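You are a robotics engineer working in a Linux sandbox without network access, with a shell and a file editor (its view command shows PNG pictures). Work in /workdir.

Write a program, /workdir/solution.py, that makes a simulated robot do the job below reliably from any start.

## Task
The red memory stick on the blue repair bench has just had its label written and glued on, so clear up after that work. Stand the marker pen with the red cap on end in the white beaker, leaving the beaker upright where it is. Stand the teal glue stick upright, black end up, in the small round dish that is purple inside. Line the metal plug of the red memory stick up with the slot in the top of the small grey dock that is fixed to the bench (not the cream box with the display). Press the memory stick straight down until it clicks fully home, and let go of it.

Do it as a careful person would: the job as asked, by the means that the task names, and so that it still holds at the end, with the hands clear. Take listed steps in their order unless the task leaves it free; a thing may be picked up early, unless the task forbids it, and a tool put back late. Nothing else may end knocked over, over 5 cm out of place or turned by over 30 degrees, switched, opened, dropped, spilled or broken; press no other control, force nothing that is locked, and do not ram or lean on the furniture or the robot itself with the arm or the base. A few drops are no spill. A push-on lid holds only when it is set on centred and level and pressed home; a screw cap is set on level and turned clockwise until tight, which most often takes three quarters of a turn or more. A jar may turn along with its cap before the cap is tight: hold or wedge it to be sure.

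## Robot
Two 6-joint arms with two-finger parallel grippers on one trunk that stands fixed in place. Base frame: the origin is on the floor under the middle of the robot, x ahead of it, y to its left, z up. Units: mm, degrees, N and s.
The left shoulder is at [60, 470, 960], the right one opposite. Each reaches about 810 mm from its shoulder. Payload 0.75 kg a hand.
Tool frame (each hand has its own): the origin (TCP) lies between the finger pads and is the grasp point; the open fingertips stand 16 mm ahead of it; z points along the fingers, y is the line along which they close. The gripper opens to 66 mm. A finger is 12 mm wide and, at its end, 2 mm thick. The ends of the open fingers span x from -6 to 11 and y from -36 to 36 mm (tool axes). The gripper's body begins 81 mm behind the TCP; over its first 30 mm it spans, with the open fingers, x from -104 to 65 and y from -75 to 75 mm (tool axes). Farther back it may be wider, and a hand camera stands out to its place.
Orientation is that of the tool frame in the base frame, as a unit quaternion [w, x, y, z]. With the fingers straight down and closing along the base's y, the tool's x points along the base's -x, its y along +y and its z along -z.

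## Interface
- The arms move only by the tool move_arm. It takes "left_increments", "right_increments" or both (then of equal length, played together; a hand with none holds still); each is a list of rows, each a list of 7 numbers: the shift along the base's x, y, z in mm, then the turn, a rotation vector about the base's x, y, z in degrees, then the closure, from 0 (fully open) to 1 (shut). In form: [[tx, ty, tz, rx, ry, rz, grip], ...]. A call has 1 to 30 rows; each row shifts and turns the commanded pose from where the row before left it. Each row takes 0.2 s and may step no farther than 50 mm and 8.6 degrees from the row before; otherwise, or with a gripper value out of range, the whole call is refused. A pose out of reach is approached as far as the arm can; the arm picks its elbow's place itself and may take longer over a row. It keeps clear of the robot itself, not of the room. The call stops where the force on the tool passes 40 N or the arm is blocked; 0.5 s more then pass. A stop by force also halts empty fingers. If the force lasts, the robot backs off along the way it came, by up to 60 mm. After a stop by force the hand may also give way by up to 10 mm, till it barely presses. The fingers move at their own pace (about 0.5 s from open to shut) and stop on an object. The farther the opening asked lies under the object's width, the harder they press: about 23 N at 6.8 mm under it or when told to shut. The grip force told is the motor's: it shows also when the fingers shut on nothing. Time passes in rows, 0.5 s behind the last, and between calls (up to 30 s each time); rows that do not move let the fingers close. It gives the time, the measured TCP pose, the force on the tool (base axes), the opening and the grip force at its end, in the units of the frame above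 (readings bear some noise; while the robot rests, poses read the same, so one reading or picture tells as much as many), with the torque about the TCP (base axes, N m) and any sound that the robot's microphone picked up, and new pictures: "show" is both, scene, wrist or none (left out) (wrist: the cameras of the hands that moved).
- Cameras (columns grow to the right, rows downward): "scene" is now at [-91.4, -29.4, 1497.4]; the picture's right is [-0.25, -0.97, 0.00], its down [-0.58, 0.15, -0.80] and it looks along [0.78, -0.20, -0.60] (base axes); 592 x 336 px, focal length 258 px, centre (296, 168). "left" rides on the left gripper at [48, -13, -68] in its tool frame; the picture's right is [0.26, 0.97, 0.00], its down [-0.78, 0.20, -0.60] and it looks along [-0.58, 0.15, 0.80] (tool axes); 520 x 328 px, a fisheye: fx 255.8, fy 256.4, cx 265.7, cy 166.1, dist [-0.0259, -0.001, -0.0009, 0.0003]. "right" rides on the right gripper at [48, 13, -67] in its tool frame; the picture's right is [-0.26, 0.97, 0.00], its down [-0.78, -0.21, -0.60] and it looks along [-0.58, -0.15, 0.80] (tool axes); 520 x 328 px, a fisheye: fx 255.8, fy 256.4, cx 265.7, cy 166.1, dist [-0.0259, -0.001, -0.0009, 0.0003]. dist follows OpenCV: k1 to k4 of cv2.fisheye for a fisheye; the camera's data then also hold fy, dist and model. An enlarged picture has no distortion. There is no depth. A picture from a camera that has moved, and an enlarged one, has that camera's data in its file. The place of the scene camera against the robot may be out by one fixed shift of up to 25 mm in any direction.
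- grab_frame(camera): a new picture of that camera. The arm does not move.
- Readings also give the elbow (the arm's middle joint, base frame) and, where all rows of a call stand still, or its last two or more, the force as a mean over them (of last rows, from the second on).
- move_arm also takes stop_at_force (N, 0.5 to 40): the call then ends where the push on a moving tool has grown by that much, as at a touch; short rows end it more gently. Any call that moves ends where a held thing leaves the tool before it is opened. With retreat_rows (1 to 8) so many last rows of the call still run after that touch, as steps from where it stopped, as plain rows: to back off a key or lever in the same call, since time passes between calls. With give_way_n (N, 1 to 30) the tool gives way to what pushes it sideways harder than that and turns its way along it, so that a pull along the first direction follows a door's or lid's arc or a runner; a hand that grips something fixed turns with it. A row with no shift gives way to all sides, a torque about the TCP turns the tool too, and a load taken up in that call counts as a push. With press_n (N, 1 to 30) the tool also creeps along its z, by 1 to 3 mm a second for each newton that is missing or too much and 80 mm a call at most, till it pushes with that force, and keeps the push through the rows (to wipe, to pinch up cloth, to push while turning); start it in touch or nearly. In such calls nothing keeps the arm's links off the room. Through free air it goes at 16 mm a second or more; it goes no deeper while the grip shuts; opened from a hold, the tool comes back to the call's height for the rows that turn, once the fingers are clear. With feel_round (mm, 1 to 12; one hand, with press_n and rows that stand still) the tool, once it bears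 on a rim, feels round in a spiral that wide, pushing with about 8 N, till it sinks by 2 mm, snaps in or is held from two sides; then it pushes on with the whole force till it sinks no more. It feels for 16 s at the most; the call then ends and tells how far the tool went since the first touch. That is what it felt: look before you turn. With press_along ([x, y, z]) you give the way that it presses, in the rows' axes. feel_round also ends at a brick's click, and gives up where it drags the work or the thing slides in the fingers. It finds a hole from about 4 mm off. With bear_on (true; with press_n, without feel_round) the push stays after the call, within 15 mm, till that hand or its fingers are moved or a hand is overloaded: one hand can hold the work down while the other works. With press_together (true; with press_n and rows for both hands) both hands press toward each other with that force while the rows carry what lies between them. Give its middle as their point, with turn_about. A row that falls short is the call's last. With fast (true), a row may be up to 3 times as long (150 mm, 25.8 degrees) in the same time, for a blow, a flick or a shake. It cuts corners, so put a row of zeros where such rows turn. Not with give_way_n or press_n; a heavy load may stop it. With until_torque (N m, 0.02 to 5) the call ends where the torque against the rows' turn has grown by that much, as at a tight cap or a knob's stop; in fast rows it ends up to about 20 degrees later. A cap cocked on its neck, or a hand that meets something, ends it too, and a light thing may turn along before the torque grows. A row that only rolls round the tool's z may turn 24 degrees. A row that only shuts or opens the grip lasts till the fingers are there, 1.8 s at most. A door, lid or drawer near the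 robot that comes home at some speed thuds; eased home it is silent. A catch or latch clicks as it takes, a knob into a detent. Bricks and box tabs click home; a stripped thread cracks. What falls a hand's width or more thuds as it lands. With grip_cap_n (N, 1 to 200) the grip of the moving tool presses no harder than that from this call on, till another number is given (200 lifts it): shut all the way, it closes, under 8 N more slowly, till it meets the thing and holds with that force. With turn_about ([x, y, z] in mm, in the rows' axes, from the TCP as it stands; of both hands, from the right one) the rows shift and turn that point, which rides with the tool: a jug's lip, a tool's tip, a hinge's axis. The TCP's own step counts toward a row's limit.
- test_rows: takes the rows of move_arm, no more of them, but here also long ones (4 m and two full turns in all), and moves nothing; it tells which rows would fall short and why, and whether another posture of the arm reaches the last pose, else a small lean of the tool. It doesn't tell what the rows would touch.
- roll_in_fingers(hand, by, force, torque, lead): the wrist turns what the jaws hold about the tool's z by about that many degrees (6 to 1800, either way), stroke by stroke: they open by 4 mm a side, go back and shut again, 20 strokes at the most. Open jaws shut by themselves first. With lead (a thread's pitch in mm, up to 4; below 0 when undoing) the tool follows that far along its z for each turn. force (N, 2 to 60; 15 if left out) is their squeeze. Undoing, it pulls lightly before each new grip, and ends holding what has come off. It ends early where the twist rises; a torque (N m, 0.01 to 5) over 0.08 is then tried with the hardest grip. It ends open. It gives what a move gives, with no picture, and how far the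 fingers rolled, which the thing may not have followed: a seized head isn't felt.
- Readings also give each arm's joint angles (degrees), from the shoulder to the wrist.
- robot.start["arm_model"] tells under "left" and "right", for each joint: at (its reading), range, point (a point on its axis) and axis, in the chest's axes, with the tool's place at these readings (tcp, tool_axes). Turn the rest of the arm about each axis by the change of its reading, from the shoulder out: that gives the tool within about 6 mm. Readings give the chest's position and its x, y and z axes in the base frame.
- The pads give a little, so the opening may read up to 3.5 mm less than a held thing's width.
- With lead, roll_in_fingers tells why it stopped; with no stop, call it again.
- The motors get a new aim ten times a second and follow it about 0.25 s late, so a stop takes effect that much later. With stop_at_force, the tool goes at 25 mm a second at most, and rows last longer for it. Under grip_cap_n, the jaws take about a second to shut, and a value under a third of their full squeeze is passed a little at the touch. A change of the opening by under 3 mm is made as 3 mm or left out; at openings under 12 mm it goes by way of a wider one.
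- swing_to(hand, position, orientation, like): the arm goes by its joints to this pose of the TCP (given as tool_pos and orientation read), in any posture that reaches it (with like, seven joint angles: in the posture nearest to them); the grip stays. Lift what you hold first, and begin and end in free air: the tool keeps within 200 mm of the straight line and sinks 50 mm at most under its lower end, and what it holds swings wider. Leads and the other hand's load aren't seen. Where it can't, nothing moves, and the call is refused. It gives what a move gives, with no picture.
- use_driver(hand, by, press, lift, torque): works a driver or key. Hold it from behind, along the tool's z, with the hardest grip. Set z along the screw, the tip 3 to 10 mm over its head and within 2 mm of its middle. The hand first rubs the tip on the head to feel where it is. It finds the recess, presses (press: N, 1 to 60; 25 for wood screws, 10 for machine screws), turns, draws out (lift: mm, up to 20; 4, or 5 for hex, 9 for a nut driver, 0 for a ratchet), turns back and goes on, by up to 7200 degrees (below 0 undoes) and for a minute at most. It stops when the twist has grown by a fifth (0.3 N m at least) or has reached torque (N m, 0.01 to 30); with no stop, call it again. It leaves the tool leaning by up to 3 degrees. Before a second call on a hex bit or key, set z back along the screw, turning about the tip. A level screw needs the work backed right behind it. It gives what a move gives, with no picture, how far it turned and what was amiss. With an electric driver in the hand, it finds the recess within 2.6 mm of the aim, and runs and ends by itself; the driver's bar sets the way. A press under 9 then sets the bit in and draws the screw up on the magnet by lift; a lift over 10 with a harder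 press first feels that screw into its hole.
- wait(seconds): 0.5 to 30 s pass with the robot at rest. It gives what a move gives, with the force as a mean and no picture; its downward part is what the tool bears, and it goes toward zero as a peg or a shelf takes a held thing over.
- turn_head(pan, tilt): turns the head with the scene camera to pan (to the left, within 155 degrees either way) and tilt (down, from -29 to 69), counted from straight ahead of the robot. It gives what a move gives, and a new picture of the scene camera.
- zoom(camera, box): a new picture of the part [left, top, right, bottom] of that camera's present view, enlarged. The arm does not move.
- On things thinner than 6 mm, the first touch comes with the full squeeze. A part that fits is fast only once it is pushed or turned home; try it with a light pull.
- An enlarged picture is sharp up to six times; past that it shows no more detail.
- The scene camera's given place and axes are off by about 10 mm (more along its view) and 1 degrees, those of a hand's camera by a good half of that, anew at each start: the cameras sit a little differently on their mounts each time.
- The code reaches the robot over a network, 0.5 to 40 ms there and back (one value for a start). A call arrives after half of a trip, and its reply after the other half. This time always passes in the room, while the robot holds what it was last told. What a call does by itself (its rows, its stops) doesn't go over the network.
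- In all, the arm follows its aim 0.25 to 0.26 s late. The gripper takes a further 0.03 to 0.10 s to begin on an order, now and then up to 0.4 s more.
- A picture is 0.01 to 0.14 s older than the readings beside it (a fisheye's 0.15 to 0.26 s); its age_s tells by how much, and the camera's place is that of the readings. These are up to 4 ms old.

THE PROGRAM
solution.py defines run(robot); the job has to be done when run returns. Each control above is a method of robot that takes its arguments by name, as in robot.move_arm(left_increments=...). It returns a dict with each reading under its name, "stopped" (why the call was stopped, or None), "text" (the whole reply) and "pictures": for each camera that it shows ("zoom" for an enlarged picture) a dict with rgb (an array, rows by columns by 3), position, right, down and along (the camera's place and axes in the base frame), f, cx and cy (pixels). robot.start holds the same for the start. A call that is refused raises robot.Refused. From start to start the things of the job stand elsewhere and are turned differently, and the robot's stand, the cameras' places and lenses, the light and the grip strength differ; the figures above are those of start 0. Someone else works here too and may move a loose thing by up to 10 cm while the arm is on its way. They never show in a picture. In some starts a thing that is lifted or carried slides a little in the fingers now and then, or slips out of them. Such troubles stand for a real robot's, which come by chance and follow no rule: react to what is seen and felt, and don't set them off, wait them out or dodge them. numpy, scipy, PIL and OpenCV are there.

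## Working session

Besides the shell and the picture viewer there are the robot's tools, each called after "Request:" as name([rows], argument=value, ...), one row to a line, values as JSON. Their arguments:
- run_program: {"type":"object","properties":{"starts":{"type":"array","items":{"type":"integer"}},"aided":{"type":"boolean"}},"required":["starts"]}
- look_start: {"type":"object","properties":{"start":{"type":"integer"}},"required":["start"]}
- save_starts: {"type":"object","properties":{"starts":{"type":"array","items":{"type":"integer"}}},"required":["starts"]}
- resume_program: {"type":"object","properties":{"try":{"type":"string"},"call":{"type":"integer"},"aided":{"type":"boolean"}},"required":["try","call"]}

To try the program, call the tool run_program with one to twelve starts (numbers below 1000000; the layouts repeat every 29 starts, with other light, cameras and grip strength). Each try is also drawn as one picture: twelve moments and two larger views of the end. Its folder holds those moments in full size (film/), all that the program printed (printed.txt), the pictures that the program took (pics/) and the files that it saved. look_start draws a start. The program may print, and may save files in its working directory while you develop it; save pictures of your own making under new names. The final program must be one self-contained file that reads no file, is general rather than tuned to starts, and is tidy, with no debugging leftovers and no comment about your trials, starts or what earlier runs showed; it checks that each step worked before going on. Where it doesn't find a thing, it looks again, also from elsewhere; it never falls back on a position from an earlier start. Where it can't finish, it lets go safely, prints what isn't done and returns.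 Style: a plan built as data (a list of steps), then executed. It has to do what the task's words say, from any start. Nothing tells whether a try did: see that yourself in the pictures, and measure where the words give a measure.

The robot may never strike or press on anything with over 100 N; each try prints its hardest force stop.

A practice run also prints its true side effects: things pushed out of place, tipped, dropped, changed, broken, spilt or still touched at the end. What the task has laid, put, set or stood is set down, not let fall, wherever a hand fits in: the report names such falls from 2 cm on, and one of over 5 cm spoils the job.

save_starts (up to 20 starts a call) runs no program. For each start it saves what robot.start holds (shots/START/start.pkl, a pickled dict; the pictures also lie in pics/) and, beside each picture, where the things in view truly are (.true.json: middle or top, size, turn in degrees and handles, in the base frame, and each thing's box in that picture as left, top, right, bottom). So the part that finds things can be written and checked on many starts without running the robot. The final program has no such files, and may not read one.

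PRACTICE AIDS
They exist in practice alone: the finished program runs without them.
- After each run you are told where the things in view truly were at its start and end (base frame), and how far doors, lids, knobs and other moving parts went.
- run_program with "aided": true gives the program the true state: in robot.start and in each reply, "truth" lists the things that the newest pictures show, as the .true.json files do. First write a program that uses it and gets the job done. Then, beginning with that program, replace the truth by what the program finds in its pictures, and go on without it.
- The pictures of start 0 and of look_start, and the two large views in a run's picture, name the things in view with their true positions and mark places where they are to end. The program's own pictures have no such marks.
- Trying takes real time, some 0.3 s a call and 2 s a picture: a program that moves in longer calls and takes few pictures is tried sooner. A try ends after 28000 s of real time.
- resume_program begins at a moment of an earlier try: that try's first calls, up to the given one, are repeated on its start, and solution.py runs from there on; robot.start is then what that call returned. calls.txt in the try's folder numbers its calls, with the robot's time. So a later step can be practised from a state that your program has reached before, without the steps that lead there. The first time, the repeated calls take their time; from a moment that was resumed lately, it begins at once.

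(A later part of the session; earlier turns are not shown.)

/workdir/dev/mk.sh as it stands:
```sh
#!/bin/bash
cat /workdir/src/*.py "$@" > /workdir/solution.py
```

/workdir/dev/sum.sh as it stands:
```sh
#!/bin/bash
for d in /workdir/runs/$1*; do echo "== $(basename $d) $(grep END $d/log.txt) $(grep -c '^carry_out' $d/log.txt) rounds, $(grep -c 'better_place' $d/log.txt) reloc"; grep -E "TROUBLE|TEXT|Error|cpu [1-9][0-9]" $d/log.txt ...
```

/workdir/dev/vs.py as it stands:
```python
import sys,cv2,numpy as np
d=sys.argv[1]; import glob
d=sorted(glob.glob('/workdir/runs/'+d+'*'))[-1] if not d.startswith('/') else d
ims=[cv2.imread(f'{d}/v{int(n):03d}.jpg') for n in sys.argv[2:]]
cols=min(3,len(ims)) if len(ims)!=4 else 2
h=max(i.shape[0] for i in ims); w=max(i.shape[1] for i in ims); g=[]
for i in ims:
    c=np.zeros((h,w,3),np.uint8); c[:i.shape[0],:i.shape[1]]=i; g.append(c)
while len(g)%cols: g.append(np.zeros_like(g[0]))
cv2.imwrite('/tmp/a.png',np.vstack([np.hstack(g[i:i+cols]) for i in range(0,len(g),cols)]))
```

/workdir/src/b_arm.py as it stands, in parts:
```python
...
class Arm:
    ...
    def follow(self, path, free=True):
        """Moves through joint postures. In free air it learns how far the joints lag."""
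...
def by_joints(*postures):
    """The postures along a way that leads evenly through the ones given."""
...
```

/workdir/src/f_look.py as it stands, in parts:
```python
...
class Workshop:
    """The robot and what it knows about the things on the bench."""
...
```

```bash
cd /workdir; dev/sum.sh 020 | cut -c1-200; grep -h calib runs/020*/log.txt | cut -c1-120; grep -v "locate\|^ *find\|found\|UNSEEN\|best_way\|cpu" runs/020_start38/log.txt | cut -c1-200 | sed -n 1,130p
```

```text
== 020_start31 END calls 407 cpu 132.34 stick (array([552., 127., 946.]), 42.0, 0) 4 rounds, 0 reloc
  TROUBLE the hand camera does not show the plug and the slot clearly
Not done: stand the marker pen in the beaker
== 020_start33 END calls 344 cpu 119.55 stick (array([552., 127., 946.]), 45.0, 0) 3 rounds, 0 reloc
Not done: stand the marker pen in the beaker
== 020_start36 END calls 132 cpu 45.91 stick (array([587., 163., 946.]), 44.0, 0) 3 rounds, 0 reloc
== 020_start38 END calls 350 cpu 139.53 stick (array([552., 127., 946.]), 44.0, 0) 7 rounds, 0 reloc
   TEXT stopped in row 5 (right hand): the force on the tool passed its limit at 40 N (the readings are from after the stop); the commanded pose is now the measured one
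   TROUBLE the right arm was stopped: stopped in row 5 (right hand): the force on the tool passed its limit at 40 N (the readings are from after the stop); the commanded 
   TEXT stopped in row 6 (right hand): the force on the tool passed its limit at 40 N (the readings are from after the stop); the commanded pose is now the measured one
   TROUBLE the right arm was stopped: stopped in row 6 (right hand): the force on the tool passed its limit at 40 N (the readings are from after the stop); the commanded 
   TEXT stopped in row 5 (right hand): the held thing left the tool; the commanded pose is now the measured one
   TROUBLE the right arm was stopped: stopped in row 5 (right hand): the held thing left the tool; the commanded pose is now the measured one
   TROUBLE the glue stick cannot be brought to its place as it is held
== 020_start40 END calls 337 cpu 112.99 stick (array([587.,  92., 946.]), 42.0, 0) 3 rounds, 0 reloc
Not done: stand the marker pen in the beaker
== 020_start42 END calls 423 cpu 141.89 stick (array([552., 127., 946.]), 46.0, 0) 4 rounds, 0 reloc
   TROUBLE the glue stick cannot be brought to its place as it is held
Not done: stand the marker pen in the beaker
== 020_start46 END calls 335 cpu 112.53 stick (array([552., 127., 946.]), 43.0, 0) 3 rounds, 0 reloc
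Not done: stand the marker pen in the beaker
== 020_start50 END calls 395 cpu 147.74 stick (array([587., 163., 946.]), 45.0, 0) 3 rounds, 1 reloc
Not done: stand the marker pen in the beaker
    calib [0.99, 0.99, 0.99] (array([-6.3,  0.9,  2.3]), array([ 0.1, -0.3,  0.4]))
   calib [0.98, 0.98, 0.98] (array([-9.5,  2.4, 10.1]), array([-0.1, -0.2, -0.6]))
    calib [1.0, 0.99, 0.99] (array([-6.3, -3.9,  4.9]), array([-0. ,  0.1,  0.1]))
   calib [0.99, 0.98, 0.98] (array([-8.8,  0.7,  4.7]), array([-0.5, -0.5, -0.2]))
    calib [0.99, 0.99, 0.99] (array([-2.5,  6.8, -0.4]), array([ 0.4, -0.6, -0.1]))
    calib [0.97, 0.97, 0.97] (array([-1.1,  2.3, -0.3]), array([-0.4, -0.2,  0. ]))
    calib [0.98, 0.98, 0.98] (array([-6.3, -3.7, -9.1]), array([ 0.3, -0.3, -0. ]))
    calib [0.98, 0.98, 0.98] (array([-9.3,  2.2,  3.2]), array([-0.3, -0.7, -0.2]))
    calib [0.99, 0.99, 0.99] (array([-6.2,  1.9,  7.6]), array([-0.1, -0.2,  0.2]))
   calib [0.97, 0.97, 0.97] (array([-5. ,  1.1, -1. ]), array([-0.1, -0.6, -0.2]))
    calib [0.98, 0.99, 0.98] (array([-7.1, -1.6,  6.1]), array([-0.2, -0.5,  0.3]))
   calib [0.97, 0.97, 0.97] (array([-3.8, -4.5,  0.3]), array([-0.3, -0.1, -0.1]))
    calib [0.85, 0.85, 0.85] (array([-1.1,  1.9,  9.8]), array([0.2, 0.3, 0.1]))
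   calib [0.97, 0.97, 0.97] (array([-2.9, -0.6, -4.2]), array([-0.1, -0.3,  0.3]))
    calib [1.0, 1.0, 1.0] (array([-4.8,  3.3,  2.9]), array([ 0.2, -0.4, -0.4]))
    calib [0.93, 0.93, 0.93] (array([ 2.3, -4. , -6.7]), array([ 0.6, -0.1, -0.2]))
clear_hands #0
 travel left #0
  q [ -0.  -23.3 102.6   0.  100.9   0.1] err [ 0.1  0.  -0.1  0.  -0.   0.2] op 66.0
 travel right #1
  q [ -0.1 -23.6 103.    0.1 100.8  -0.1] err [-0.  -0.3  0.3 -0.  -0.1 -0.2] op 66.0
review #2
 turn_head #19
 turn_head #28
 turn_head #37
 clear_hands #49
 STATES ['open', 'open', 'open']
carry_out pen #49
  -> grip(right m3.39 op34 at[-0.   7.1 58.9] z[0.0, -0.82, -0.57] x[-0.0, -0.57, 0.82])
 look_over grip(right m3.39 op34 at[-0.   7.1 58.9] z[0.0, -0.82, -0.57] x[-0.0, -0.57, 0.82]) marker pen #50
  look_at right #50
   travel right #50
    q [ 65.   49.2  37.1 -35.  102.8  98.1] err [ 0.1  1.7 -0.3 -0.2  0.6 -0.3] op 66.0
   take_bearings right #51
    calib [0.98, 0.98, 0.98] (array([-6.3, -3.7, -9.1]), array([ 0.3, -0.3, -0. ]))
    bias [-10.8  -5.4   2.6] [-4.9 -1.1  5.1]
  sight right marker pen #62
  -> grip(right m3.37 op34 at[ 0.   7.7 57.6] z[0.0, -0.91, -0.42] x[-0.0, -0.42, 0.91])
 pick grip(right m3.37 op34 at[ 0.   7.7 57.6] z[0.0, -0.91, -0.42] x[-0.0, -0.42, 0.91]) marker pen #63
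  travel right #64
   TEXT stopped in row 5 (right hand): the force on the tool passed its limit at 40 N (the readings are from after the stop); the commanded pose is now the measured one
   TROUBLE the right arm was stopped: stopped in row 5 (right hand): the force on the tool passed its limit at 40 N (the readings are from after the stop); the commanded pose is now the measured one
clear_hands #65
 travel right #65
  q [ -0.8 -22.6 100.8   1.3 102.6   0.3] err [-0.7  0.7 -1.9  1.2  1.7  0.2] op 34.0
review #66
 clear_hands #75
 STATES ['open', 'open', 'open']
carry_out pen #75
  -> grip(right m3.39 op34 at[ 1.   8.3 59.8] z[-0.1, -0.81, -0.57] x[-0.07, -0.57, 0.82])
 look_over grip(right m3.39 op34 at[ 1.   8.3 59.8] z[-0.1, -0.81, -0.57] x[-0.07, -0.57, 0.82]) marker pen #76
  look_at right #76
   travel right #77
    q [ 66.7  41.7  45.3 -33.8  94.7 109.6] err [ 0.6  0.1  1.3 -1.4 -1.5 -0.7] op 66.0
   take_bearings right #78
    bias [-10.   -4.4   2.8] [-5.1 -1.8  5.2]
  sight right marker pen #89
  -> grip(right m3.38 op34 at[ 0.   7.1 58.9] z[-0.0, -0.82, -0.57] x[-0.0, -0.57, 0.82])
 pick grip(right m3.38 op34 at[ 0.   7.1 58.9] z[-0.0, -0.82, -0.57] x[-0.0, -0.57, 0.82]) marker pen #90
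  travel right #91
   q [ 63.9  49.9  38.6 -30.   98.2 106.3] err [ 0.1 -0.4  1.1 -0.2 -0.3  0.4] op 34.0
  sight right marker pen #92
   line err [-0.3 -0.4 -0.6] [-0.1 -0.2 -0.1] op 34.0 F [-4.6 -7.6  2.5] jr 16
  sight right marker pen #94
   line err [-0.3  0.6 -1.7] [0.2 0.3 0. ] op 34.0 F [ 2.9  8.2 -2. ] jr 16
   line err [-0.4  0.7  0.7] [ 0.1 -0.1  0.2] op 22.0 F [11.4 22.4  1.5] jr 16
   line err [ 2.2 -1.4  2.4] [ 0.   0.1 -0.3] op 22.0 F [-15.2 -26.6  -3.1] jr 16
   line err [-0.4  0.4 -2.9] [-0.   0.2 -0.1] op 19.0 F [-14.  -23.7  -4.9] jr 11
  inspect_hold right #101
   hold: tool at [-1.3  9.4 57.1] z [0.02, -0.82, -0.57] op 19.0 est [440.3 -78.1 951.4] true (array([450., -67., 951.]), 141.0, 0)
 bring_over pen right #102
  best_seat pen right #102
   -> m1.49 tool z [0.79, 0.23, -0.57] x [0.55, 0.15, 0.82]
  travel right #102
   TEXT stopped in row 6 (right hand): the force on the tool passed its limit at 40 N (the readings are from after the stop); the commanded pose is now the measured one
   TROUBLE the right arm was stopped: stopped in row 6 (right hand): the force on the tool passed its limit at 40 N (the readings are from after the stop); the commanded pose is now the measured one
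clear_hands #103
 inspect_hold right #103
  hold: tool at [-1.3  9.4 57.1] z [0.02, -0.82, -0.57] op 19.0 est [457.1 -72.6 991.2] true (array([466., -62., 991.]), 151.0, 2)
  line err [-0.2  0.8 -4. ] [-0.5  0.3 -0.1] op 19.0 F [-16.9 -30.5 -11. ] jr 5
 set_down right #105
  travel right #105
   q [ 61.7  51.9  30.9 -30.3 103.3 101.8] err [ 0.4 -0.6  1.  -0.6 -0.3  0.3] op 19.0
  inspect_hold right #106
   hold: tool at [-1.3  9.6 57. ] z [0.03, -0.82, -0.57] op 19.0 est [438.3 -77.3 956.6] true (array([448., -67., 956.]), 141.0, 1)
  lower right #107
    line err [ 0.3 -1.2  0.6] [-0.2 -0.5 -0.1] op 19.0 F [12.5 27.3 15.4] jr 14
   inspect_hold right #108
    hold: tool at [-1.1  9.3 56.5] z [0.04, -0.83, -0.56] op 19.0 est [440.2 -78.5 909.6] true (array([451., -68., 909.]), 141.0, 2)
   let_go right #109
     line err [ 0.9  0.5 -2.7] [ 0.1  0.3 -0.1] op 30.0 F [-14.7 -26.8  -6.4] jr 1
 travel right #111
  q [ -1.6 -22.8 100.4   2.  102.4  -0.3] err [-1.6  0.4 -2.3  1.9  1.5 -0.4] op 30.0
review #112
 clear_hands #121
 STATES ['open', 'open', 'open']
carry_out pen #121
  -> grip(right m3.17 op34 at[ 2.3  9.2 60.7] z[-0.2, -0.79, -0.57] x[-0.14, -0.56, 0.82])
 look_over grip(right m3.17 op34 at[ 2.3  9.2 60.7] z[-0.2, -0.79, -0.57] x[-0.14, -0.56, 0.82]) marker pen #122
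  look_at right #122
   travel right #123
    q [ 68.   32.   63.  -35.5  83.9 119.2] err [ 1.  -0.6  2.5 -1.5 -1.5 -0. ] op 66.0
   take_bearings right #124
    bias [-9. -3.  4.] [-5.3 -2.2  5.7]
  sight right marker pen #135
  -> grip(right m3.17 op34 at[ 2.3  9.2 60.7] z[-0.2, -0.79, -0.57] x[-0.14, -0.56, 0.82])
 pick grip(right m3.17 op34 at[ 2.3  9.2 60.7] z[-0.2, -0.79, -0.57] x[-0.14, -0.56, 0.82]) marker pen #136
  travel right #137
   q [ 65.7  36.2  64.3 -34.6  78.7 123.3] err [ 0.2 -0.  -0.3 -0.4  0.3  0.5] op 34.0
  sight right marker pen #138
   line err [ 0.1 -0.5 -2.3] [ 0.1  0.2 -0. ] op 34.0 F [-5.2 -7.1  2.9] jr 28
   line err [-0.1  0.1 -0.2] [-0.2  0.1  0. ] op 34.0 F [-10.1 -23.2  -2.9] jr 28
  sight right marker pen #141
   line err [0.2 0.1 1.8] [ 0.4 -0.   0.2] op 34.0 F [0.2 3.7 6.9] jr 28
   line err [-1.1  0.2  1.9] [-0. -0.  0.] op 22.0 F [-12.  -21.9   1.7] jr 27
   line err [-0.6  0.4  1.9] [ 0.1 -0.2  0.2] op 22.4 F [-0.9  8.4 12. ] jr 27
   line err [  2.5  -2.  -13.4] [-1.1  0.5 -0.4] op 19.2 F [ -1.1  -2.9 -10.3] jr 28
  inspect_hold right #148
   hold: tool at [ 1.  11.  62.4] z [-0.18, -0.77, -0.61] op 19.2 est [444.3 -84.  938.1] true (array([453., -71., 938.]), 141.0, 5)
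 bring_over pen right #149
  best_seat pen right #149
   -> m1.71 tool z [0.75, 0.23, -0.61] x [0.59, 0.18, 0.79]
  travel right #149
   TEXT stopped in row 5 (right hand): the held thing left the tool; the commanded pose is now the measured one
   TROUBLE the right arm was stopped: stopped in row 5 (right hand): the held thing left the tool; the commanded pose is now the measured one
clear_hands #150
 travel right #150
  q [ -1.9 -22.1  99.8   1.5 103.3  -0.7] err [-1.8  1.2 -2.8  1.4  2.4 -0.9] op 0.0
review #151
 clear_hands #160
 STATES ['open', 'open', 'open']
carry_out pen #160
  -> grip(right m3.08 op34 at[-0.   5.9 59.9] z[-0.0, -0.71, -0.71] x[-0.0, -0.71, 0.71])
 look_over grip(right m3.08 op34 at[-0.   5.9 59.9] z[-0.0, -0.71, -0.71] x[-0.0, -0.71, 0.71]) marker pen #161
  look_at right #161
   travel right #162
    q [ 70.3  50.1  39.  -41.3  97.9 103.4] err [ 1.7 -2.1  5.2 -1.3 -3.6  1.2] op 66.0
   take_bearings right #163
    bias [-10.8  -4.7   4.4] [-5.4 -1.3  4.7]
  sight right marker pen #174
  -> grip(right m3.12 op34 at[-0.   5.9 59.9] z[0.0, -0.71, -0.71] x[-0.0, -0.71, 0.71])
 pick grip(right m3.12 op34 at[-0.   5.9 59.9] z[0.0, -0.71, -0.71] x[-0.0, -0.71, 0.71]) marker pen #175
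  travel right #176
   q [ 69.3  51.7  39.  -40.3  97.2 105.9] err [ 0.  -0.6  0.2 -0.1 -0.1  0.2] op 34.0
  sight right marker pen #177
   line err [ 0.2 -0.9 -3.2] [-0.4 -0.1 -0.1] op 34.0 F [2.5 8.1 5.7] jr 14
```

```bash
cd /workdir; cat > dev/e12.py <<'E'

def run(robot):
    shop=Workshop(robot)
    np.set_printoptions(suppress=True,precision=1,linewidth=170)
    for name,arm in shop.arms.items():
        def Q(j3): return np.array([35.,58.-j3/2,j3,0,90.,0])
        arm.follow(by_joints(arm.q,Q(70)))
        out=[]
        for rate in (4,2,1):
            for a,b in ((66,26),(26,66)):
                n=int(abs(a-b)/rate); 
                try:
                    arm.follow([Q(a+(b-a)*i/n) for i in range(1,n+1)]); out.append('r%d %s ok F%.0f'%(rate,'out' if a>b else 'in',np.linalg.norm(arm.reply[name+'_force'])))
                except Trouble as e:
                    out.append('r%d %s STOP j3=%.0f'%(rate,'out' if a>b else 'in',arm.q[2]))
                    try:
                        q=arm.q.copy(); q[2]=b; arm.follow(by_joints(arm.q,q)); arm.follow(by_joints(arm.q,Q(b)))
                    except Trouble: out.append('again')
        F=[]
        for j in list(range(62,24,-6))+list(range(32,66,6)):
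            try: arm.follow(by_joints(arm.q,Q(j))); F.append(round(np.linalg.norm(arm.reply[name+'_force'])))
            except Trouble: F.append('S')
        print(name,'; '.join(out),F)
        arm.follow(by_joints(arm.q,arm.parked))
E
dev/mk.sh dev/e12.py
```

```text
(no output)
```

Request:
run_program(starts=[38,37,43,10], aided=true)

```text
start 38: the program ran to its end; ended at 120 s after 46 calls; force stops 1, the hardest at 40 N; side effects: none; picture: runs/021_start38/film.png
truly, at the start (base frame, mm): marker pen middle [451.0, -66.0, 909.0], turned 141.0 degrees; rinsing beaker middle [598.0, -142.0, 960.0], turned -34.0 degrees; bed glue dauber middle [490.0, 26.0, 949.0], turned 139.0 degrees; glue dish middle [571.0, 44.0, 906.0], turned 37.0 degrees; memory stick dock middle [552.0, 127.0, 915.0], turned -135.0 degrees; first aid cabinet door middle [429.0, -642.0, 1530.0], turned to 0.0 degrees (shut 0.0, open 105.0)
truly, at the end (base frame, mm): marker pen middle [451.0, -66.0, 909.0], turned 141.0 degrees; rinsing beaker middle [627.0, -143.0, 962.0], turned -19.0 degrees; bed glue dauber middle [490.0, 26.0, 949.0], turned 139.0 degrees; glue dish middle [571.0, 44.0, 906.0], turned 37.0 degrees; memory stick dock middle [552.0, 127.0, 915.0], turned -135.0 degrees
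truly, parts that move: first aid cabinet door turns from 0 (shut) to 105 (open) degrees: 0 at the start, 0 to 0 on the way, 0 at the end; writer file dial turns from 0 (shut) to 120 (open) degrees: 0 at the start, 0 to 0 on the way, 0 at the end
left r4 out ok F32; r4 in ok F27; r2 out ok F31; r2 in ok F26; r1 out ok F17; r1 in ok F25 [22, 27, 21, 33, 32, 23, 32, 13, 36, 20, 33, 28, 26]
right r4 out ok F37; r4 in ok F28; r2 out ok F36; r2 in ok F16; r1 out ok F17; r1 in ok F24 [23, 15, 30, 15, 17, 34, 35, 38, 'S', 38, 32, 32, 24]

start 37: the program ran to its end; ended at 120 s after 46 calls; force stops 0; side effects: none; picture: runs/021_start37/film.png
truly, at the start (base frame, mm): marker pen middle [578.0, -83.0, 909.0], turned -123.0 degrees; rinsing beaker middle [653.0, -177.0, 960.0], turned -139.0 degrees; bed glue dauber middle [605.0, 194.0, 949.0], turned -117.0 degrees; glue dish middle [561.0, 29.0, 906.0], turned 120.0 degrees; memory stick dock middle [622.0, 127.0, 915.0], turned -135.0 degrees
truly, at the end (base frame, mm): marker pen middle [578.0, -83.0, 909.0], turned -123.0 degrees; rinsing beaker middle [653.0, -177.0, 960.0], turned -139.0 degrees; bed glue dauber middle [605.0, 194.0, 949.0], turned -117.0 degrees; glue dish middle [561.0, 29.0, 906.0], turned 120.0 degrees; memory stick dock middle [622.0, 127.0, 915.0], turned -135.0 degrees
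truly, parts that move: writer file dial turns from 0 (shut) to 120 (open) degrees: 0 at the start, 0 to 0 on the way, 0 at the end
left r4 out ok F3; r4 in ok F27; r2 out ok F30; r2 in ok F27; r1 out ok F34; r1 in ok F27 [15, 28, 30, 5, 36, 3, 36, 38, 6, 32, 20, 29, 28]
right r4 out ok F20; r4 in ok F28; r2 out ok F34; r2 in ok F27; r1 out ok F17; r1 in ok F26 [23, 27, 29, 32, 3, 21, 33, 6, 39, 34, 34, 29, 27]

start 43: the program ran to its end; ended at 121 s after 46 calls; force stops 0; side effects: none; picture: runs/021_start43/film.png
truly, at the start (base frame, mm): marker pen middle [488.0, -64.0, 909.0], turned 135.0 degrees; rinsing beaker middle [623.0, -193.0, 960.0], turned 31.0 degrees; bed glue dauber middle [529.0, 174.0, 949.0], turned -158.0 degrees; glue dish middle [501.0, 35.0, 906.0], turned 158.0 degrees; memory stick dock middle [552.0, 127.0, 915.0], turned -135.0 degrees
truly, at the end (base frame, mm): marker pen middle [488.0, -64.0, 909.0], turned 135.0 degrees; rinsing beaker middle [623.0, -193.0, 960.0], turned 31.0 degrees; bed glue dauber middle [529.0, 174.0, 949.0], turned -158.0 degrees; glue dish middle [501.0, 35.0, 906.0], turned 158.0 degrees; memory stick dock middle [552.0, 127.0, 915.0], turned -135.0 degrees
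truly, parts that move: writer file dial turns from 0 (shut) to 120 (open) degrees: 0 at the start, 0 to 0 on the way, 0 at the end
left r4 out ok F19; r4 in ok F26; r2 out ok F35; r2 in ok F24; r1 out ok F21; r1 in ok F25 [16, 27, 30, 31, 34, 33, 16, 33, 36, 23, 32, 28, 26]
right r4 out ok F25; r4 in ok F26; r2 out ok F33; r2 in ok F26; r1 out ok F34; r1 in ok F24 [23, 20, 30, 5, 33, 34, 12, 9, 35, 36, 19, 30, 28]

start 10: the program ran to its end; ended at 119 s after 46 calls; force stops 0; side effects: none; picture: runs/021_start10/film.png
truly, at the start (base frame, mm): marker pen middle [523.0, -28.0, 909.0], turned 135.0 degrees; rinsing beaker middle [638.0, -129.0, 960.0], turned -105.0 degrees; bed glue dauber middle [484.0, 175.0, 949.0], turned -53.0 degrees; glue dish middle [549.0, 69.0, 906.0], turned 126.0 degrees; memory stick dock middle [587.0, 163.0, 915.0], turned -135.0 degrees; first aid cabinet door middle [464.0, -606.0, 1530.0], turned to 0.0 degrees (shut 0.0, open 105.0)
truly, at the end (base frame, mm): marker pen middle [523.0, -28.0, 909.0], turned 135.0 degrees; rinsing beaker middle [638.0, -129.0, 960.0], turned -105.0 degrees; bed glue dauber middle [484.0, 175.0, 949.0], turned -53.0 degrees; glue dish middle [549.0, 69.0, 906.0], turned 126.0 degrees; memory stick dock middle [587.0, 163.0, 915.0], turned -135.0 degrees
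truly, parts that move: first aid cabinet door turns from 0 (shut) to 105 (open) degrees: 0 at the start, 0 to 0 on the way, 0 at the end
left r4 out ok F29; r4 in ok F23; r2 out ok F30; r2 in ok F24; r1 out ok F8; r1 in ok F24 [20, 22, 26, 27, 31, 12, 29, 33, 34, 33, 30, 25, 10]
right r4 out ok F19; r4 in ok F26; r2 out ok F16; r2 in ok F26; r1 out ok F32; r1 in ok F26 [23, 29, 32, 29, 35, 33, 10, 7, 32, 36, 34, 30, 26]
```

```bash
cd /workdir; grep -v "locate\|^ *find\|found\|UNSEEN\|best_way\|cpu" runs/020_start38/log.txt | cut -c1-200 | sed -n 131,270p | grep -v "line err\|sight\|travel\|  q "; echo ======; grep -v "locate\|^ *find\|found\|UNSEEN\|best_way\|cpu\|turn_head" runs/020_start42/log.txt | cut -c1-200 | sed -n 8,150p | grep -v "sight\|travel\|  q "
```

```text
  inspect_hold right #187
   hold: tool at [-1.6  8.2 70.1] z [0.0, -0.48, -0.88] op 17.6 est [439.7 -65.2 923.6] true (array([446., -50., 943.]), 147.0, 44)
 bring_over pen right #188
  best_seat pen right #188
   -> m1.30 tool z [0.68, 0.19, -0.71] x [0.69, 0.18, 0.7]
  inspect_hold right #190
   hold: tool at [ 0.7  9.8 61.7] z [-0.01, -0.7, -0.72] op 16.4 est [ 539.  -170.6 1123.2] true (array([ 556., -163., 1123.]), 121.0, 88)
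  watch right beaker #191
  best_seat pen right #192
   -> m1.63 tool z [0.36, 0.6, -0.72] x [0.36, 0.62, 0.7]
  inspect_hold right #194
   hold: tool at [ 0.7  9.8 62.1] z [-0.01, -0.7, -0.71] op 16.4 est [ 580.6 -148.7 1122.3] true (array([ 598., -137., 1114.]), 172.0, 88)
  watch right beaker #195
 lower right #198
  inspect_hold right #200
   hold: tool at [ 0.2 10.3 63.2] z [0.01, -0.68, -0.73] op 16.4 est [ 576.2 -152.8  979.7] true (array([ 587., -141.,  980.]), 167.0, 87)
  let_go right #201
clear_hands #203
review #204
 turn_head #219
 clear_hands #223
 STATES ['done', 'open', 'open']
carry_out glue #223
  -> grip(left m3.91 op42 at[-2.   2.  24.1] z[0.41, -0.41, -0.82] x[-0.58, 0.58, -0.57])
 look_over grip(left m3.91 op42 at[-2.   2.  24.1] z[0.41, -0.41, -0.82] x[-0.58, 0.58, -0.57]) glue stick #224
  look_at left #224
   take_bearings left #225
    calib [0.98, 0.98, 0.98] (array([-9.3,  2.2,  3.2]), array([-0.3, -0.7, -0.2]))
    bias [-7.5 -4.1 -1.1] [-2.1  4.6  2.5]
  -> grip(left m3.94 op42 at[-2.   2.  24.1] z[0.41, -0.41, -0.82] x[-0.58, 0.58, -0.57])
 pick grip(left m3.94 op42 at[-2.   2.  24.1] z[0.41, -0.41, -0.82] x[-0.58, 0.58, -0.57]) glue stick #228
  inspect_hold left #239
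   hold: tool at [ 1.2 -1.7 40.3] z [0.35, -0.34, -0.87] op 23.6 est [482.4  12.8 969.3] true (array([491.,  26., 970.]), 136.0, 5)
 bring_over glue left #240
  best_seat glue left #240
   TROUBLE the glue stick cannot be brought to its place as it is held
clear_hands #240
 inspect_hold left #240
  hold: tool at [ 1.1 -1.6 40.3] z [0.35, -0.34, -0.87] op 23.6 est [482.6  12.6 969.4] true (array([491.,  26., 970.]), 136.0, 5)
 set_down left #242
  inspect_hold left #243
   hold: tool at [ 1.4 -1.8 40.4] z [0.35, -0.34, -0.87] op 23.6 est [ 480.1   14.6 1004.4] true (array([ 488.,   26., 1005.]), 135.0, 0)
  lower left #244
   inspect_hold left #246
    hold: tool at [ 1.3 -1.7 40.2] z [0.35, -0.34, -0.87] op 23.6 est [480.8   9.9 948.4] true (array([489.,  22., 949.]), 135.0, 0)
   let_go left #247
review #250
 clear_hands #258
 STATES ['done', 'open', 'open']
carry_out glue #258
  -> grip(left m3.93 op42 at[-1.4  2.5 24.1] z[0.29, -0.5, -0.82] x[-0.41, 0.71, -0.57])
 look_over grip(left m3.93 op42 at[-1.4  2.5 24.1] z[0.29, -0.5, -0.82] x[-0.41, 0.71, -0.57]) glue stick #259
  look_at left #259
   take_bearings left #261
    bias [-6.3 -4.3  0.1] [-2.5  4.4  2. ]
  -> grip(left m3.94 op42 at[-1.4  2.5 24.1] z[0.29, -0.5, -0.82] x[-0.41, 0.71, -0.57])
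 pick grip(left m3.94 op42 at[-1.4  2.5 24.1] z[0.29, -0.5, -0.82] x[-0.41, 0.71, -0.57]) glue stick #264
  inspect_hold left #274
   hold: tool at [-1.6  2.5 29.9] z [0.3, -0.49, -0.81] op 24.4 est [480.2   7.3 980.6] true (array([488.,  21., 983.]), 133.0, 1)
 bring_over glue left #275
  best_seat glue left #275
   -> m1.95 tool z [0.42, -0.4, -0.81] x [-0.57, 0.59, -0.58]
  inspect_hold left #276
   hold: tool at [-1.6  2.5 30.1] z [0.32, -0.52, -0.79] op 23.6 est [563.   33.2 997. ] true (array([570.,  46., 998.]), 134.0, 3)
  watch left dish #277
 lower left #280
  inspect_hold left #281
   hold: tool at [-1.8  2.  30.8] z [0.31, -0.49, -0.81] op 23.6 est [563.4  30.4 952.1] true (array([570.,  45., 955.]), 135.0, 4)
  let_go left #282
clear_hands #284
review #285
 clear_hands #292
 STATES ['done', 'done', 'open']
carry_out stick #292
  -> grip(left m3.00 op34 at[ 0.  12.5 16.6] z[0.0, -0.94, -0.34] x[-0.0, 0.34, -0.94])
 look_over grip(left m3.00 op34 at[ 0.  12.5 16.6] z[0.0, -0.94, -0.34] x[-0.0, 0.34, -0.94]) memory stick #293
  look_at left #293
   take_bearings left #295
    bias [-9.8 -8.3  6. ] [-2.2  3.8  0.7]
======
 STATES ['open', 'open', 'open']
carry_out pen #16
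  -> grip(right m3.38 op34 at[ 0.   7.1 58.9] z[-0.0, -0.82, -0.57] x[0.0, -0.57, 0.82])
 look_over grip(right m3.38 op34 at[ 0.   7.1 58.9] z[-0.0, -0.82, -0.57] x[0.0, -0.57, 0.82]) marker pen #17
  look_at right #17
   take_bearings right #18
    calib [0.98, 0.99, 0.98] (array([-7.1, -1.6,  6.1]), array([-0.2, -0.5,  0.3]))
    bias [ -4.3 -17.7  -0.2] [-1.5 -1.7 -0.7]
  -> grip(right m3.35 op34 at[-0.   7.1 58.9] z[0.0, -0.82, -0.57] x[0.0, -0.57, 0.82])
 pick grip(right m3.35 op34 at[-0.   7.1 58.9] z[0.0, -0.82, -0.57] x[0.0, -0.57, 0.82]) marker pen #30
   line err [0.3 0.6 2.2] [-0.   0.   0.1] op 33.9 F [2.1 6.5 6.4] jr 19
   line err [ 0.7  0.7 -1.5] [ 0.3 -0.1 -0.3] op 33.9 F [ 9.4 19.4  1.2] jr 19
   line err [ 0.2 -0.4  0.6] [ 0.  -0.  -0.3] op 33.9 F [1.  5.4 5.8] jr 18
   line err [-1.   0.5  1.2] [-0.1 -0.2  0.2] op 21.8 F [-5.8 -7.8  2.7] jr 19
   line err [-1.   0.5  1.2] [-0.2 -0.2  0.3] op 21.8 F [-10.4 -17.1   0.6] jr 19
   line err [ 1.4 -1.2 -8.3] [-0.3  0.8  0.2] op 18.9 F [-10.7 -20.5  -6.7] jr 18
  inspect_hold right #42
   hold: tool at [-0.8  7.9 60.1] z [0.01, -0.81, -0.58] op 18.9 est [467.1 -63.2 945.2] true (array([473., -46., 945.]), 154.0, 1)
 bring_over pen right #43
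  best_seat pen right #43
   -> m1.63 tool z [0.57, 0.58, -0.58] x [0.41, 0.41, 0.81]
  inspect_hold right #44
   hold: tool at [-0.8  8.  60.2] z [0.01, -0.81, -0.58] op 18.9 est [ 634.1 -214.7 1125.2] true (array([ 639., -194., 1122.]), 12.0, 88)
  watch right beaker #45
  line err [-0.6 -2.3 -6.4] [-0.5  0.6 -0.5] op 18.9 F [30.7  9.3 13.6] jr 17
  line err [-1.7 -0.6  2.5] [ 0.3 -0.3  0. ] op 18.9 F [-27.5  -6.4 -16.3] jr 16
 lower right #48
   line err [-0.5 -2.9  3. ] [-0.4 -0.3 -0.6] op 18.9 F [ 3.7 -0.3  5. ] jr 30
   line err [-0.5 -0.9 -2.9] [-0.2  0.3 -0.2] op 18.9 F [-17.9  -4.7  -2.2] jr 30
  inspect_hold right #50
   hold: tool at [-2.3  9.3 68.5] z [0.01, -0.57, -0.82] op 18.9 est [ 651.3 -201.2  973.3] true (array([ 638., -197.,  977.]), 6.0, 87)
   line err [-0.8  5.2 -0.9] [1.  0.2 1.7] op 18.9 F [-29.1 -10.4 -11.8] jr 13
   line err [ 0.8  1.  -4.7] [-0.1  0.4  0.2] op 18.9 F [32.8 10.6  9.6] jr 14
  inspect_hold right #53
   hold: tool at [-2.3  9.5 68.9] z [0.01, -0.57, -0.82] op 18.9 est [ 636.6 -217.3  972.3] true (array([ 627., -215.,  985.]), 41.0, 67)
  let_go right #54
    line err [-0.7 -0.7  5.3] [-0.2 -0.5  0.4] op 29.8 F [-27.2  -7.6 -14.1] jr 3
clear_hands #56
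review #57
 look_at left #105
  take_bearings left #106
   calib [0.97, 0.97, 0.97] (array([-3.8, -4.5,  0.3]), array([-0.3, -0.1, -0.1]))
   bias [-10.6 -20.2   0.1] [ 0.2 -1.7  2. ]
 look_at right #117
  take_bearings right #119
   bias [10.2 -9.  10.4] [-4.8  1.8  0. ]
 clear_hands #130
 STATES ['unseen', 'open', 'open']
clear_hands #130
review #130
 look_at left #178
  take_bearings left #179
   bias [-10.3 -18.9  -1.1] [ 0.1 -1.7  2. ]
 look_at right #190
  take_bearings right #191
   bias [11.7 -8.4 10.9] [-4.9  2.1 -0.2]
 clear_hands #201
 STATES ['unseen', 'open', 'open']
clear_hands #201
review #201
 clear_hands #216
 STATES ['unseen', 'open', 'open']
carry_out glue #216
  -> grip(left m3.93 op42 at[-3.4  0.9 23.5] z[0.68, -0.18, -0.71] x[-0.68, 0.18, -0.71])
 look_over grip(left m3.93 op42 at[-3.4  0.9 23.5] z[0.68, -0.18, -0.71] x[-0.68, 0.18, -0.71]) glue stick #217
  look_at left #217
   take_bearings left #218
    bias [-14.5 -24.9   1.3] [-1.  -1.1  0. ]
  -> grip(left m3.85 op42 at[-2.   2.  12.1] z[0.41, -0.41, -0.82] x[-0.58, 0.58, -0.57])
 pick grip(left m3.85 op42 at[-2.   2.  12.1] z[0.41, -0.41, -0.82] x[-0.58, 0.58, -0.57]) glue stick #238
   line err [ 0.7 -0.2 -1. ] [-0.1  0.3 -0.1] op 41.9 F [-12.7  13.7  -1.7] jr 32
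   line err [-0.8 -0.5  0.1] [ 0.3 -0.1 -0.1] op 41.9 F [-1.8  2.9  3.7] jr 32
   line err [ 0.   0.5 -0.1] [-0.1  0.2  0. ] op 30.1 F [-14.1  10.7  -3.6] jr 31
   line err [ 0.   0.  -4.5] [ 0.2  0.4 -0.2] op 23.7 F [  0.2   0.2 -11.2] jr 39
  inspect_hold left #248
   hold: tool at [-0.5 -0.  21.1] z [0.34, -0.35, -0.87] op 23.7 est [464.5  51.5 980.6] true (array([474.,  74., 981.]), -81.0, 3)
 bring_over glue left #249
  best_seat glue left #249
   TROUBLE the glue stick cannot be brought to its place as it is held
clear_hands #249
 inspect_hold left #249
  hold: tool at [-0.4 -0.1 21. ] z [0.34, -0.35, -0.87] op 23.7 est [464.4  51.5 980.7] true (array([474.,  74., 982.]), -81.0, 3)
  line err [ 0.6 -0.5  0.1] [-0.  -0.1  0. ] op 23.7 F [-1.1  0.  -9.3] jr 41
 set_down left #251
  inspect_hold left #252
   hold: tool at [-0.4 -0.1 21.1] z [0.33, -0.36, -0.87] op 23.7 est [463.8  52.4 998. ] true (array([474.,  75., 998.]), -81.0, 2)
  lower left #253
    line err [ 1.7 -1.5  3.2] [-0.2 -0.2 -0. ] op 23.7 F [ 4.7 -5.4  9.2] jr 39
    line err [ 1.2 -1.   3.2] [-0.4 -0.5 -0.1] op 23.7 F [ 14.3 -14.3   3.1] jr 40
   inspect_hold left #255
    hold: tool at [-0.1 -0.1 23.1] z [0.33, -0.35, -0.88] op 23.7 est [465.5  49.1 948.7] true (array([475.,  72., 949.]), -81.0, 1)
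   let_go left #256
     line err [-0.7  1.8 -6.5] [ 0.5  0.5 -0.1] op 38.7 F [ 15.6 -14.2   0.6] jr 46
review #259
 clear_hands #274
 STATES ['unseen', 'open', 'open']
carry_out glue #274
  -> grip(left m3.93 op42 at[-1.8  3.1 23.5] z[0.35, -0.61, -0.71] x[-0.35, 0.61, -0.71])
 look_over grip(left m3.93 op42 at[-1.8  3.1 23.5] z[0.35, -0.61, -0.71] x[-0.35, 0.61, -0.71]) glue stick #275
  look_at left #275
   take_bearings left #277
    bias [-10.2 -16.5  -0.8] [ 0.7 -0.9  1.5]
```

```bash
cd /workdir; grep -n -A1 "inspect_hold right" runs/020_start42/log.txt | grep locate; grep -n -A1 "inspect_hold right" runs/020_start38/log.txt | grep locate; for d in runs/019* runs/020*; do echo -n "$(basename $d): "; grep -A40 "^ pick.*glue" $d/log.txt | grep -E "^ pick|hold: tool" | sed -E 's/.*op4. at(\[[^]]*\]) z(\[[^]]*\]).*/plan \1 \2/; s/.*tool at (\[[^]]*\]) z (\[[^]]*\]) op ([0-9.]*).*/ -> \1 \2 \3/' | tr -d '\n' | cut -c1-260; echo; done
```

```text
72-    locate v020 red 3 like 0.62 d [-0.1 -0.6  0. ] [-0.5  0.4 -0.2]
80-    locate v021 red 3 like 0.73 d [0.  0.  0.1] [-0.2  0.   0.1]
91-    locate v023 red 3 like 0.87 d [12.9 -1.6 20.2] [ 0.1 19.7  0.1]
96-    locate v024 red 3 like 0.72 d [-0.2 -0.   0.4] [ 0.  -0.1 -0.1]
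162-    locate v061 red 3 like 0.61 d [-1.1 -0.5  0.4] [-1.2 -0.4  0.5]
172-   locate v062 red 3 like 0.58 d [ 0.3  0.1 -0.1] [-0.5  0.1  0.3]
179-    locate v063 red 3 like 0.6 d [0.3 0.1 0.2] [-0.6  0.1  0.4]
184-     locate v064 red 3 like 0.66 d [-0.2  0.3 -1. ] [-0.6 -0.6  0.4]
256-    locate v085 red 3 like 0.64 d [ 0.9 -1.4  2.8] [-1.1  2.7  0.5]
333-    locate v106 red 3 like 0.6 d [10.9 -1.2 17.3] [-0.3 16.4 -0. ]
341-    locate v107 red 3 like 0.72 d [ -9.5   1.5 -14.4] [  0.7 -15.4   0.2]
351-    locate v109 red 3 like 0.72 d [-0.4  0.1  0.1] [ 0.  -0.2 -0.1]
362-    locate v111 red 3 like 0.7 d [1.  0.9 2.2] [-1.   1.6 -0.8]
019_start30: plan [-2.5  1.4 24.1] [0.5, -0.29, -0.82] -> [-3.1  2.1 24.8] [0.47, -0.28, -0.84] 23.8 -> [-0.7  1.3 23.8] [0.44, -0.28, -0.85] 23.8

019_start35: plan [-2.   2.  24.1] [0.41, -0.41, -0.82] -> [-2.2  2.  22.8] [0.39, -0.38, -0.84] 24.1 -> [-2.2  2.  22.8] [0.39, -0.38, -0.84] 24.1

019_start37: plan [-2.5  1.4 12.1] [0.5, -0.29, -0.82] -> [-1.3  0.7 10.3] [0.47, -0.28, -0.84] 24.5 -> [-1.5  0.7 10.3] [0.47, -0.28, -0.84] 24.5

019_start43: plan [-2.   2.  24.1] [0.41, -0.41, -0.82] -> [-0.7  0.4 25.1] [0.37, -0.38, -0.85] 23.6 -> [ 0.1 -0.2 24.4] [0.36, -0.37, -0.86] 23.6

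019_start46: plan [-2.   2.  24.1] [0.41, -0.41, -0.82] -> [-2.6  2.4 24.9] [0.38, -0.38, -0.84] 23.6 -> [-2.7  2.4 24.9] [0.38, -0.38, -0.84] 23.6

019_start48: plan [-2.   2.  24.1] [0.41, -0.41, -0.82] -> [-3.   2.1 24.7] [0.4, -0.4, -0.83] 24.4 -> [-2.6  1.7 24.9] [0.39, -0.39, -0.83] 24.4

019_start50: plan [-2.5  2.5 23.5] [0.5, -0.5, -0.71] -> [-2.4  2.6 19.8] [0.46, -0.49, -0.74] 23.5 -> [-2.4  2.4 19.8] [0.46, -0.49, -0.74] 23.5

019_start51: plan [-1.4  2.5 24.1] [0.29, -0.5, -0.82] -> [-0.9  0.7 24. ] [0.28, -0.48, -0.83] 24.3 -> [-0.9  0.7 23.9] [0.28, -0.48, -0.83] 24.3

020_start31: plan [-2.   2.  12.1] [0.41, -0.41, -0.82] -> [-2.1  2.1 10.4] [0.38, -0.38, -0.84] 24.3 -> [-2.2  2.  10.4] [0.38, -0.38, -0.84] 24.3 -> [-2.4  2.2 10.3] [0.38, -0.38, -0.84] 24.3

020_start33: plan [-2.5  1.4 24.1] [0.5, -0.29, -0.82] -> [-1.2  0.7 24.2] [0.48, -0.29, -0.83] 24.5 -> [-1.2  0.8 25.7] [0.46, -0.28, -0.84] 24.5 -> [-1.2  0.7 25.9] [0.47, -0.29, -0.83] 24.5

020_start36: plan [-2.5  1.4 24.1] [0.5, -0.29, -0.82] -> [-2.4  1.  23.1] [0.48, -0.28, -0.83] 24.5 -> [-2.5  1.2 23. ] [0.48, -0.28, -0.83] 24.5 -> [-2.3  1.1 23.2] [0.48, -0.28, -0.83] 24.5

020_start38: plan [-2.   2.  24.1] [0.41, -0.41, -0.82] -> [ 1.2 -1.7 40.3] [0.35, -0.34, -0.87] 23.6 -> [ 1.1 -1.6 40.3] [0.35, -0.34, -0.87] 23.6 -> [ 1.4 -1.8 40.4] [0.35, -0.34, -0.87] 23.6 -> [ 1.3 -1.7 40.2] [0.35, -0.34, -0.87] 23.6plan [-1.4  2.5 24.1] [0.29, -0.5,

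020_start40: plan [-2.  -3.5 22.9] [0.41, 0.71, -0.57] -> [-1.5 -2.7 23.1] [0.41, 0.7, -0.58] 24.4 -> [-1.8 -3.  23.1] [0.42, 0.7, -0.58] 24.4 -> [-1.5 -3.  23.1] [0.41, 0.7, -0.58] 24.4

020_start42: plan [-2.   2.  12.1] [0.41, -0.41, -0.82] -> [-0.5 -0.  21.1] [0.34, -0.35, -0.87] 23.7 -> [-0.4 -0.1 21. ] [0.34, -0.35, -0.87] 23.7 -> [-0.4 -0.1 21.1] [0.33, -0.36, -0.87] 23.7 -> [-0.1 -0.1 23.1] [0.33, -0.35, -0.88] 23.7plan [-2.5  1.4 12.1] [0.5, -0.29,

020_start46: plan [-2.   2.  24.1] [0.41, -0.41, -0.82] -> [-0.7  0.4 23.8] [0.38, -0.4, -0.83] 23.5 -> [-1.2  0.7 24.1] [0.39, -0.4, -0.83] 23.5 -> [ 0.4 -0.2 23.8] [0.4, -0.41, -0.82] 23.5

020_start50: plan [-3.4  0.9 23.5] [0.68, -0.18, -0.71] -> [-2.2  0.8 23.8] [0.68, -0.18, -0.71] 23.7 -> [-2.4  0.8 23.7] [0.67, -0.18, -0.72] 23.7 -> [-2.4  0.6 23.7] [0.67, -0.17, -0.72] 23.7
```

```bash
cd /workdir; python3 dev/vs.py 020_start42 20 21 23; cp /tmp/a.png /tmp/b.png; python3 dev/vs.py 020_start38 85 106 107; python3 -c "
import cv2,numpy as np
a=cv2.imread('/tmp/a.png');b=cv2.imread('/tmp/b.png');print(a.shape,b.shape);w=max(a.shape[1],b.shape[1]);p=lambda i:np.pad(i,((0,0),(0,w-i.shape[1]),(0,0)));cv2.imwrite('/tmp/a.png',np.vstack([p(b),p(a)]))"
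```

```text
(520, 1560, 3) (520, 1560, 3)
```

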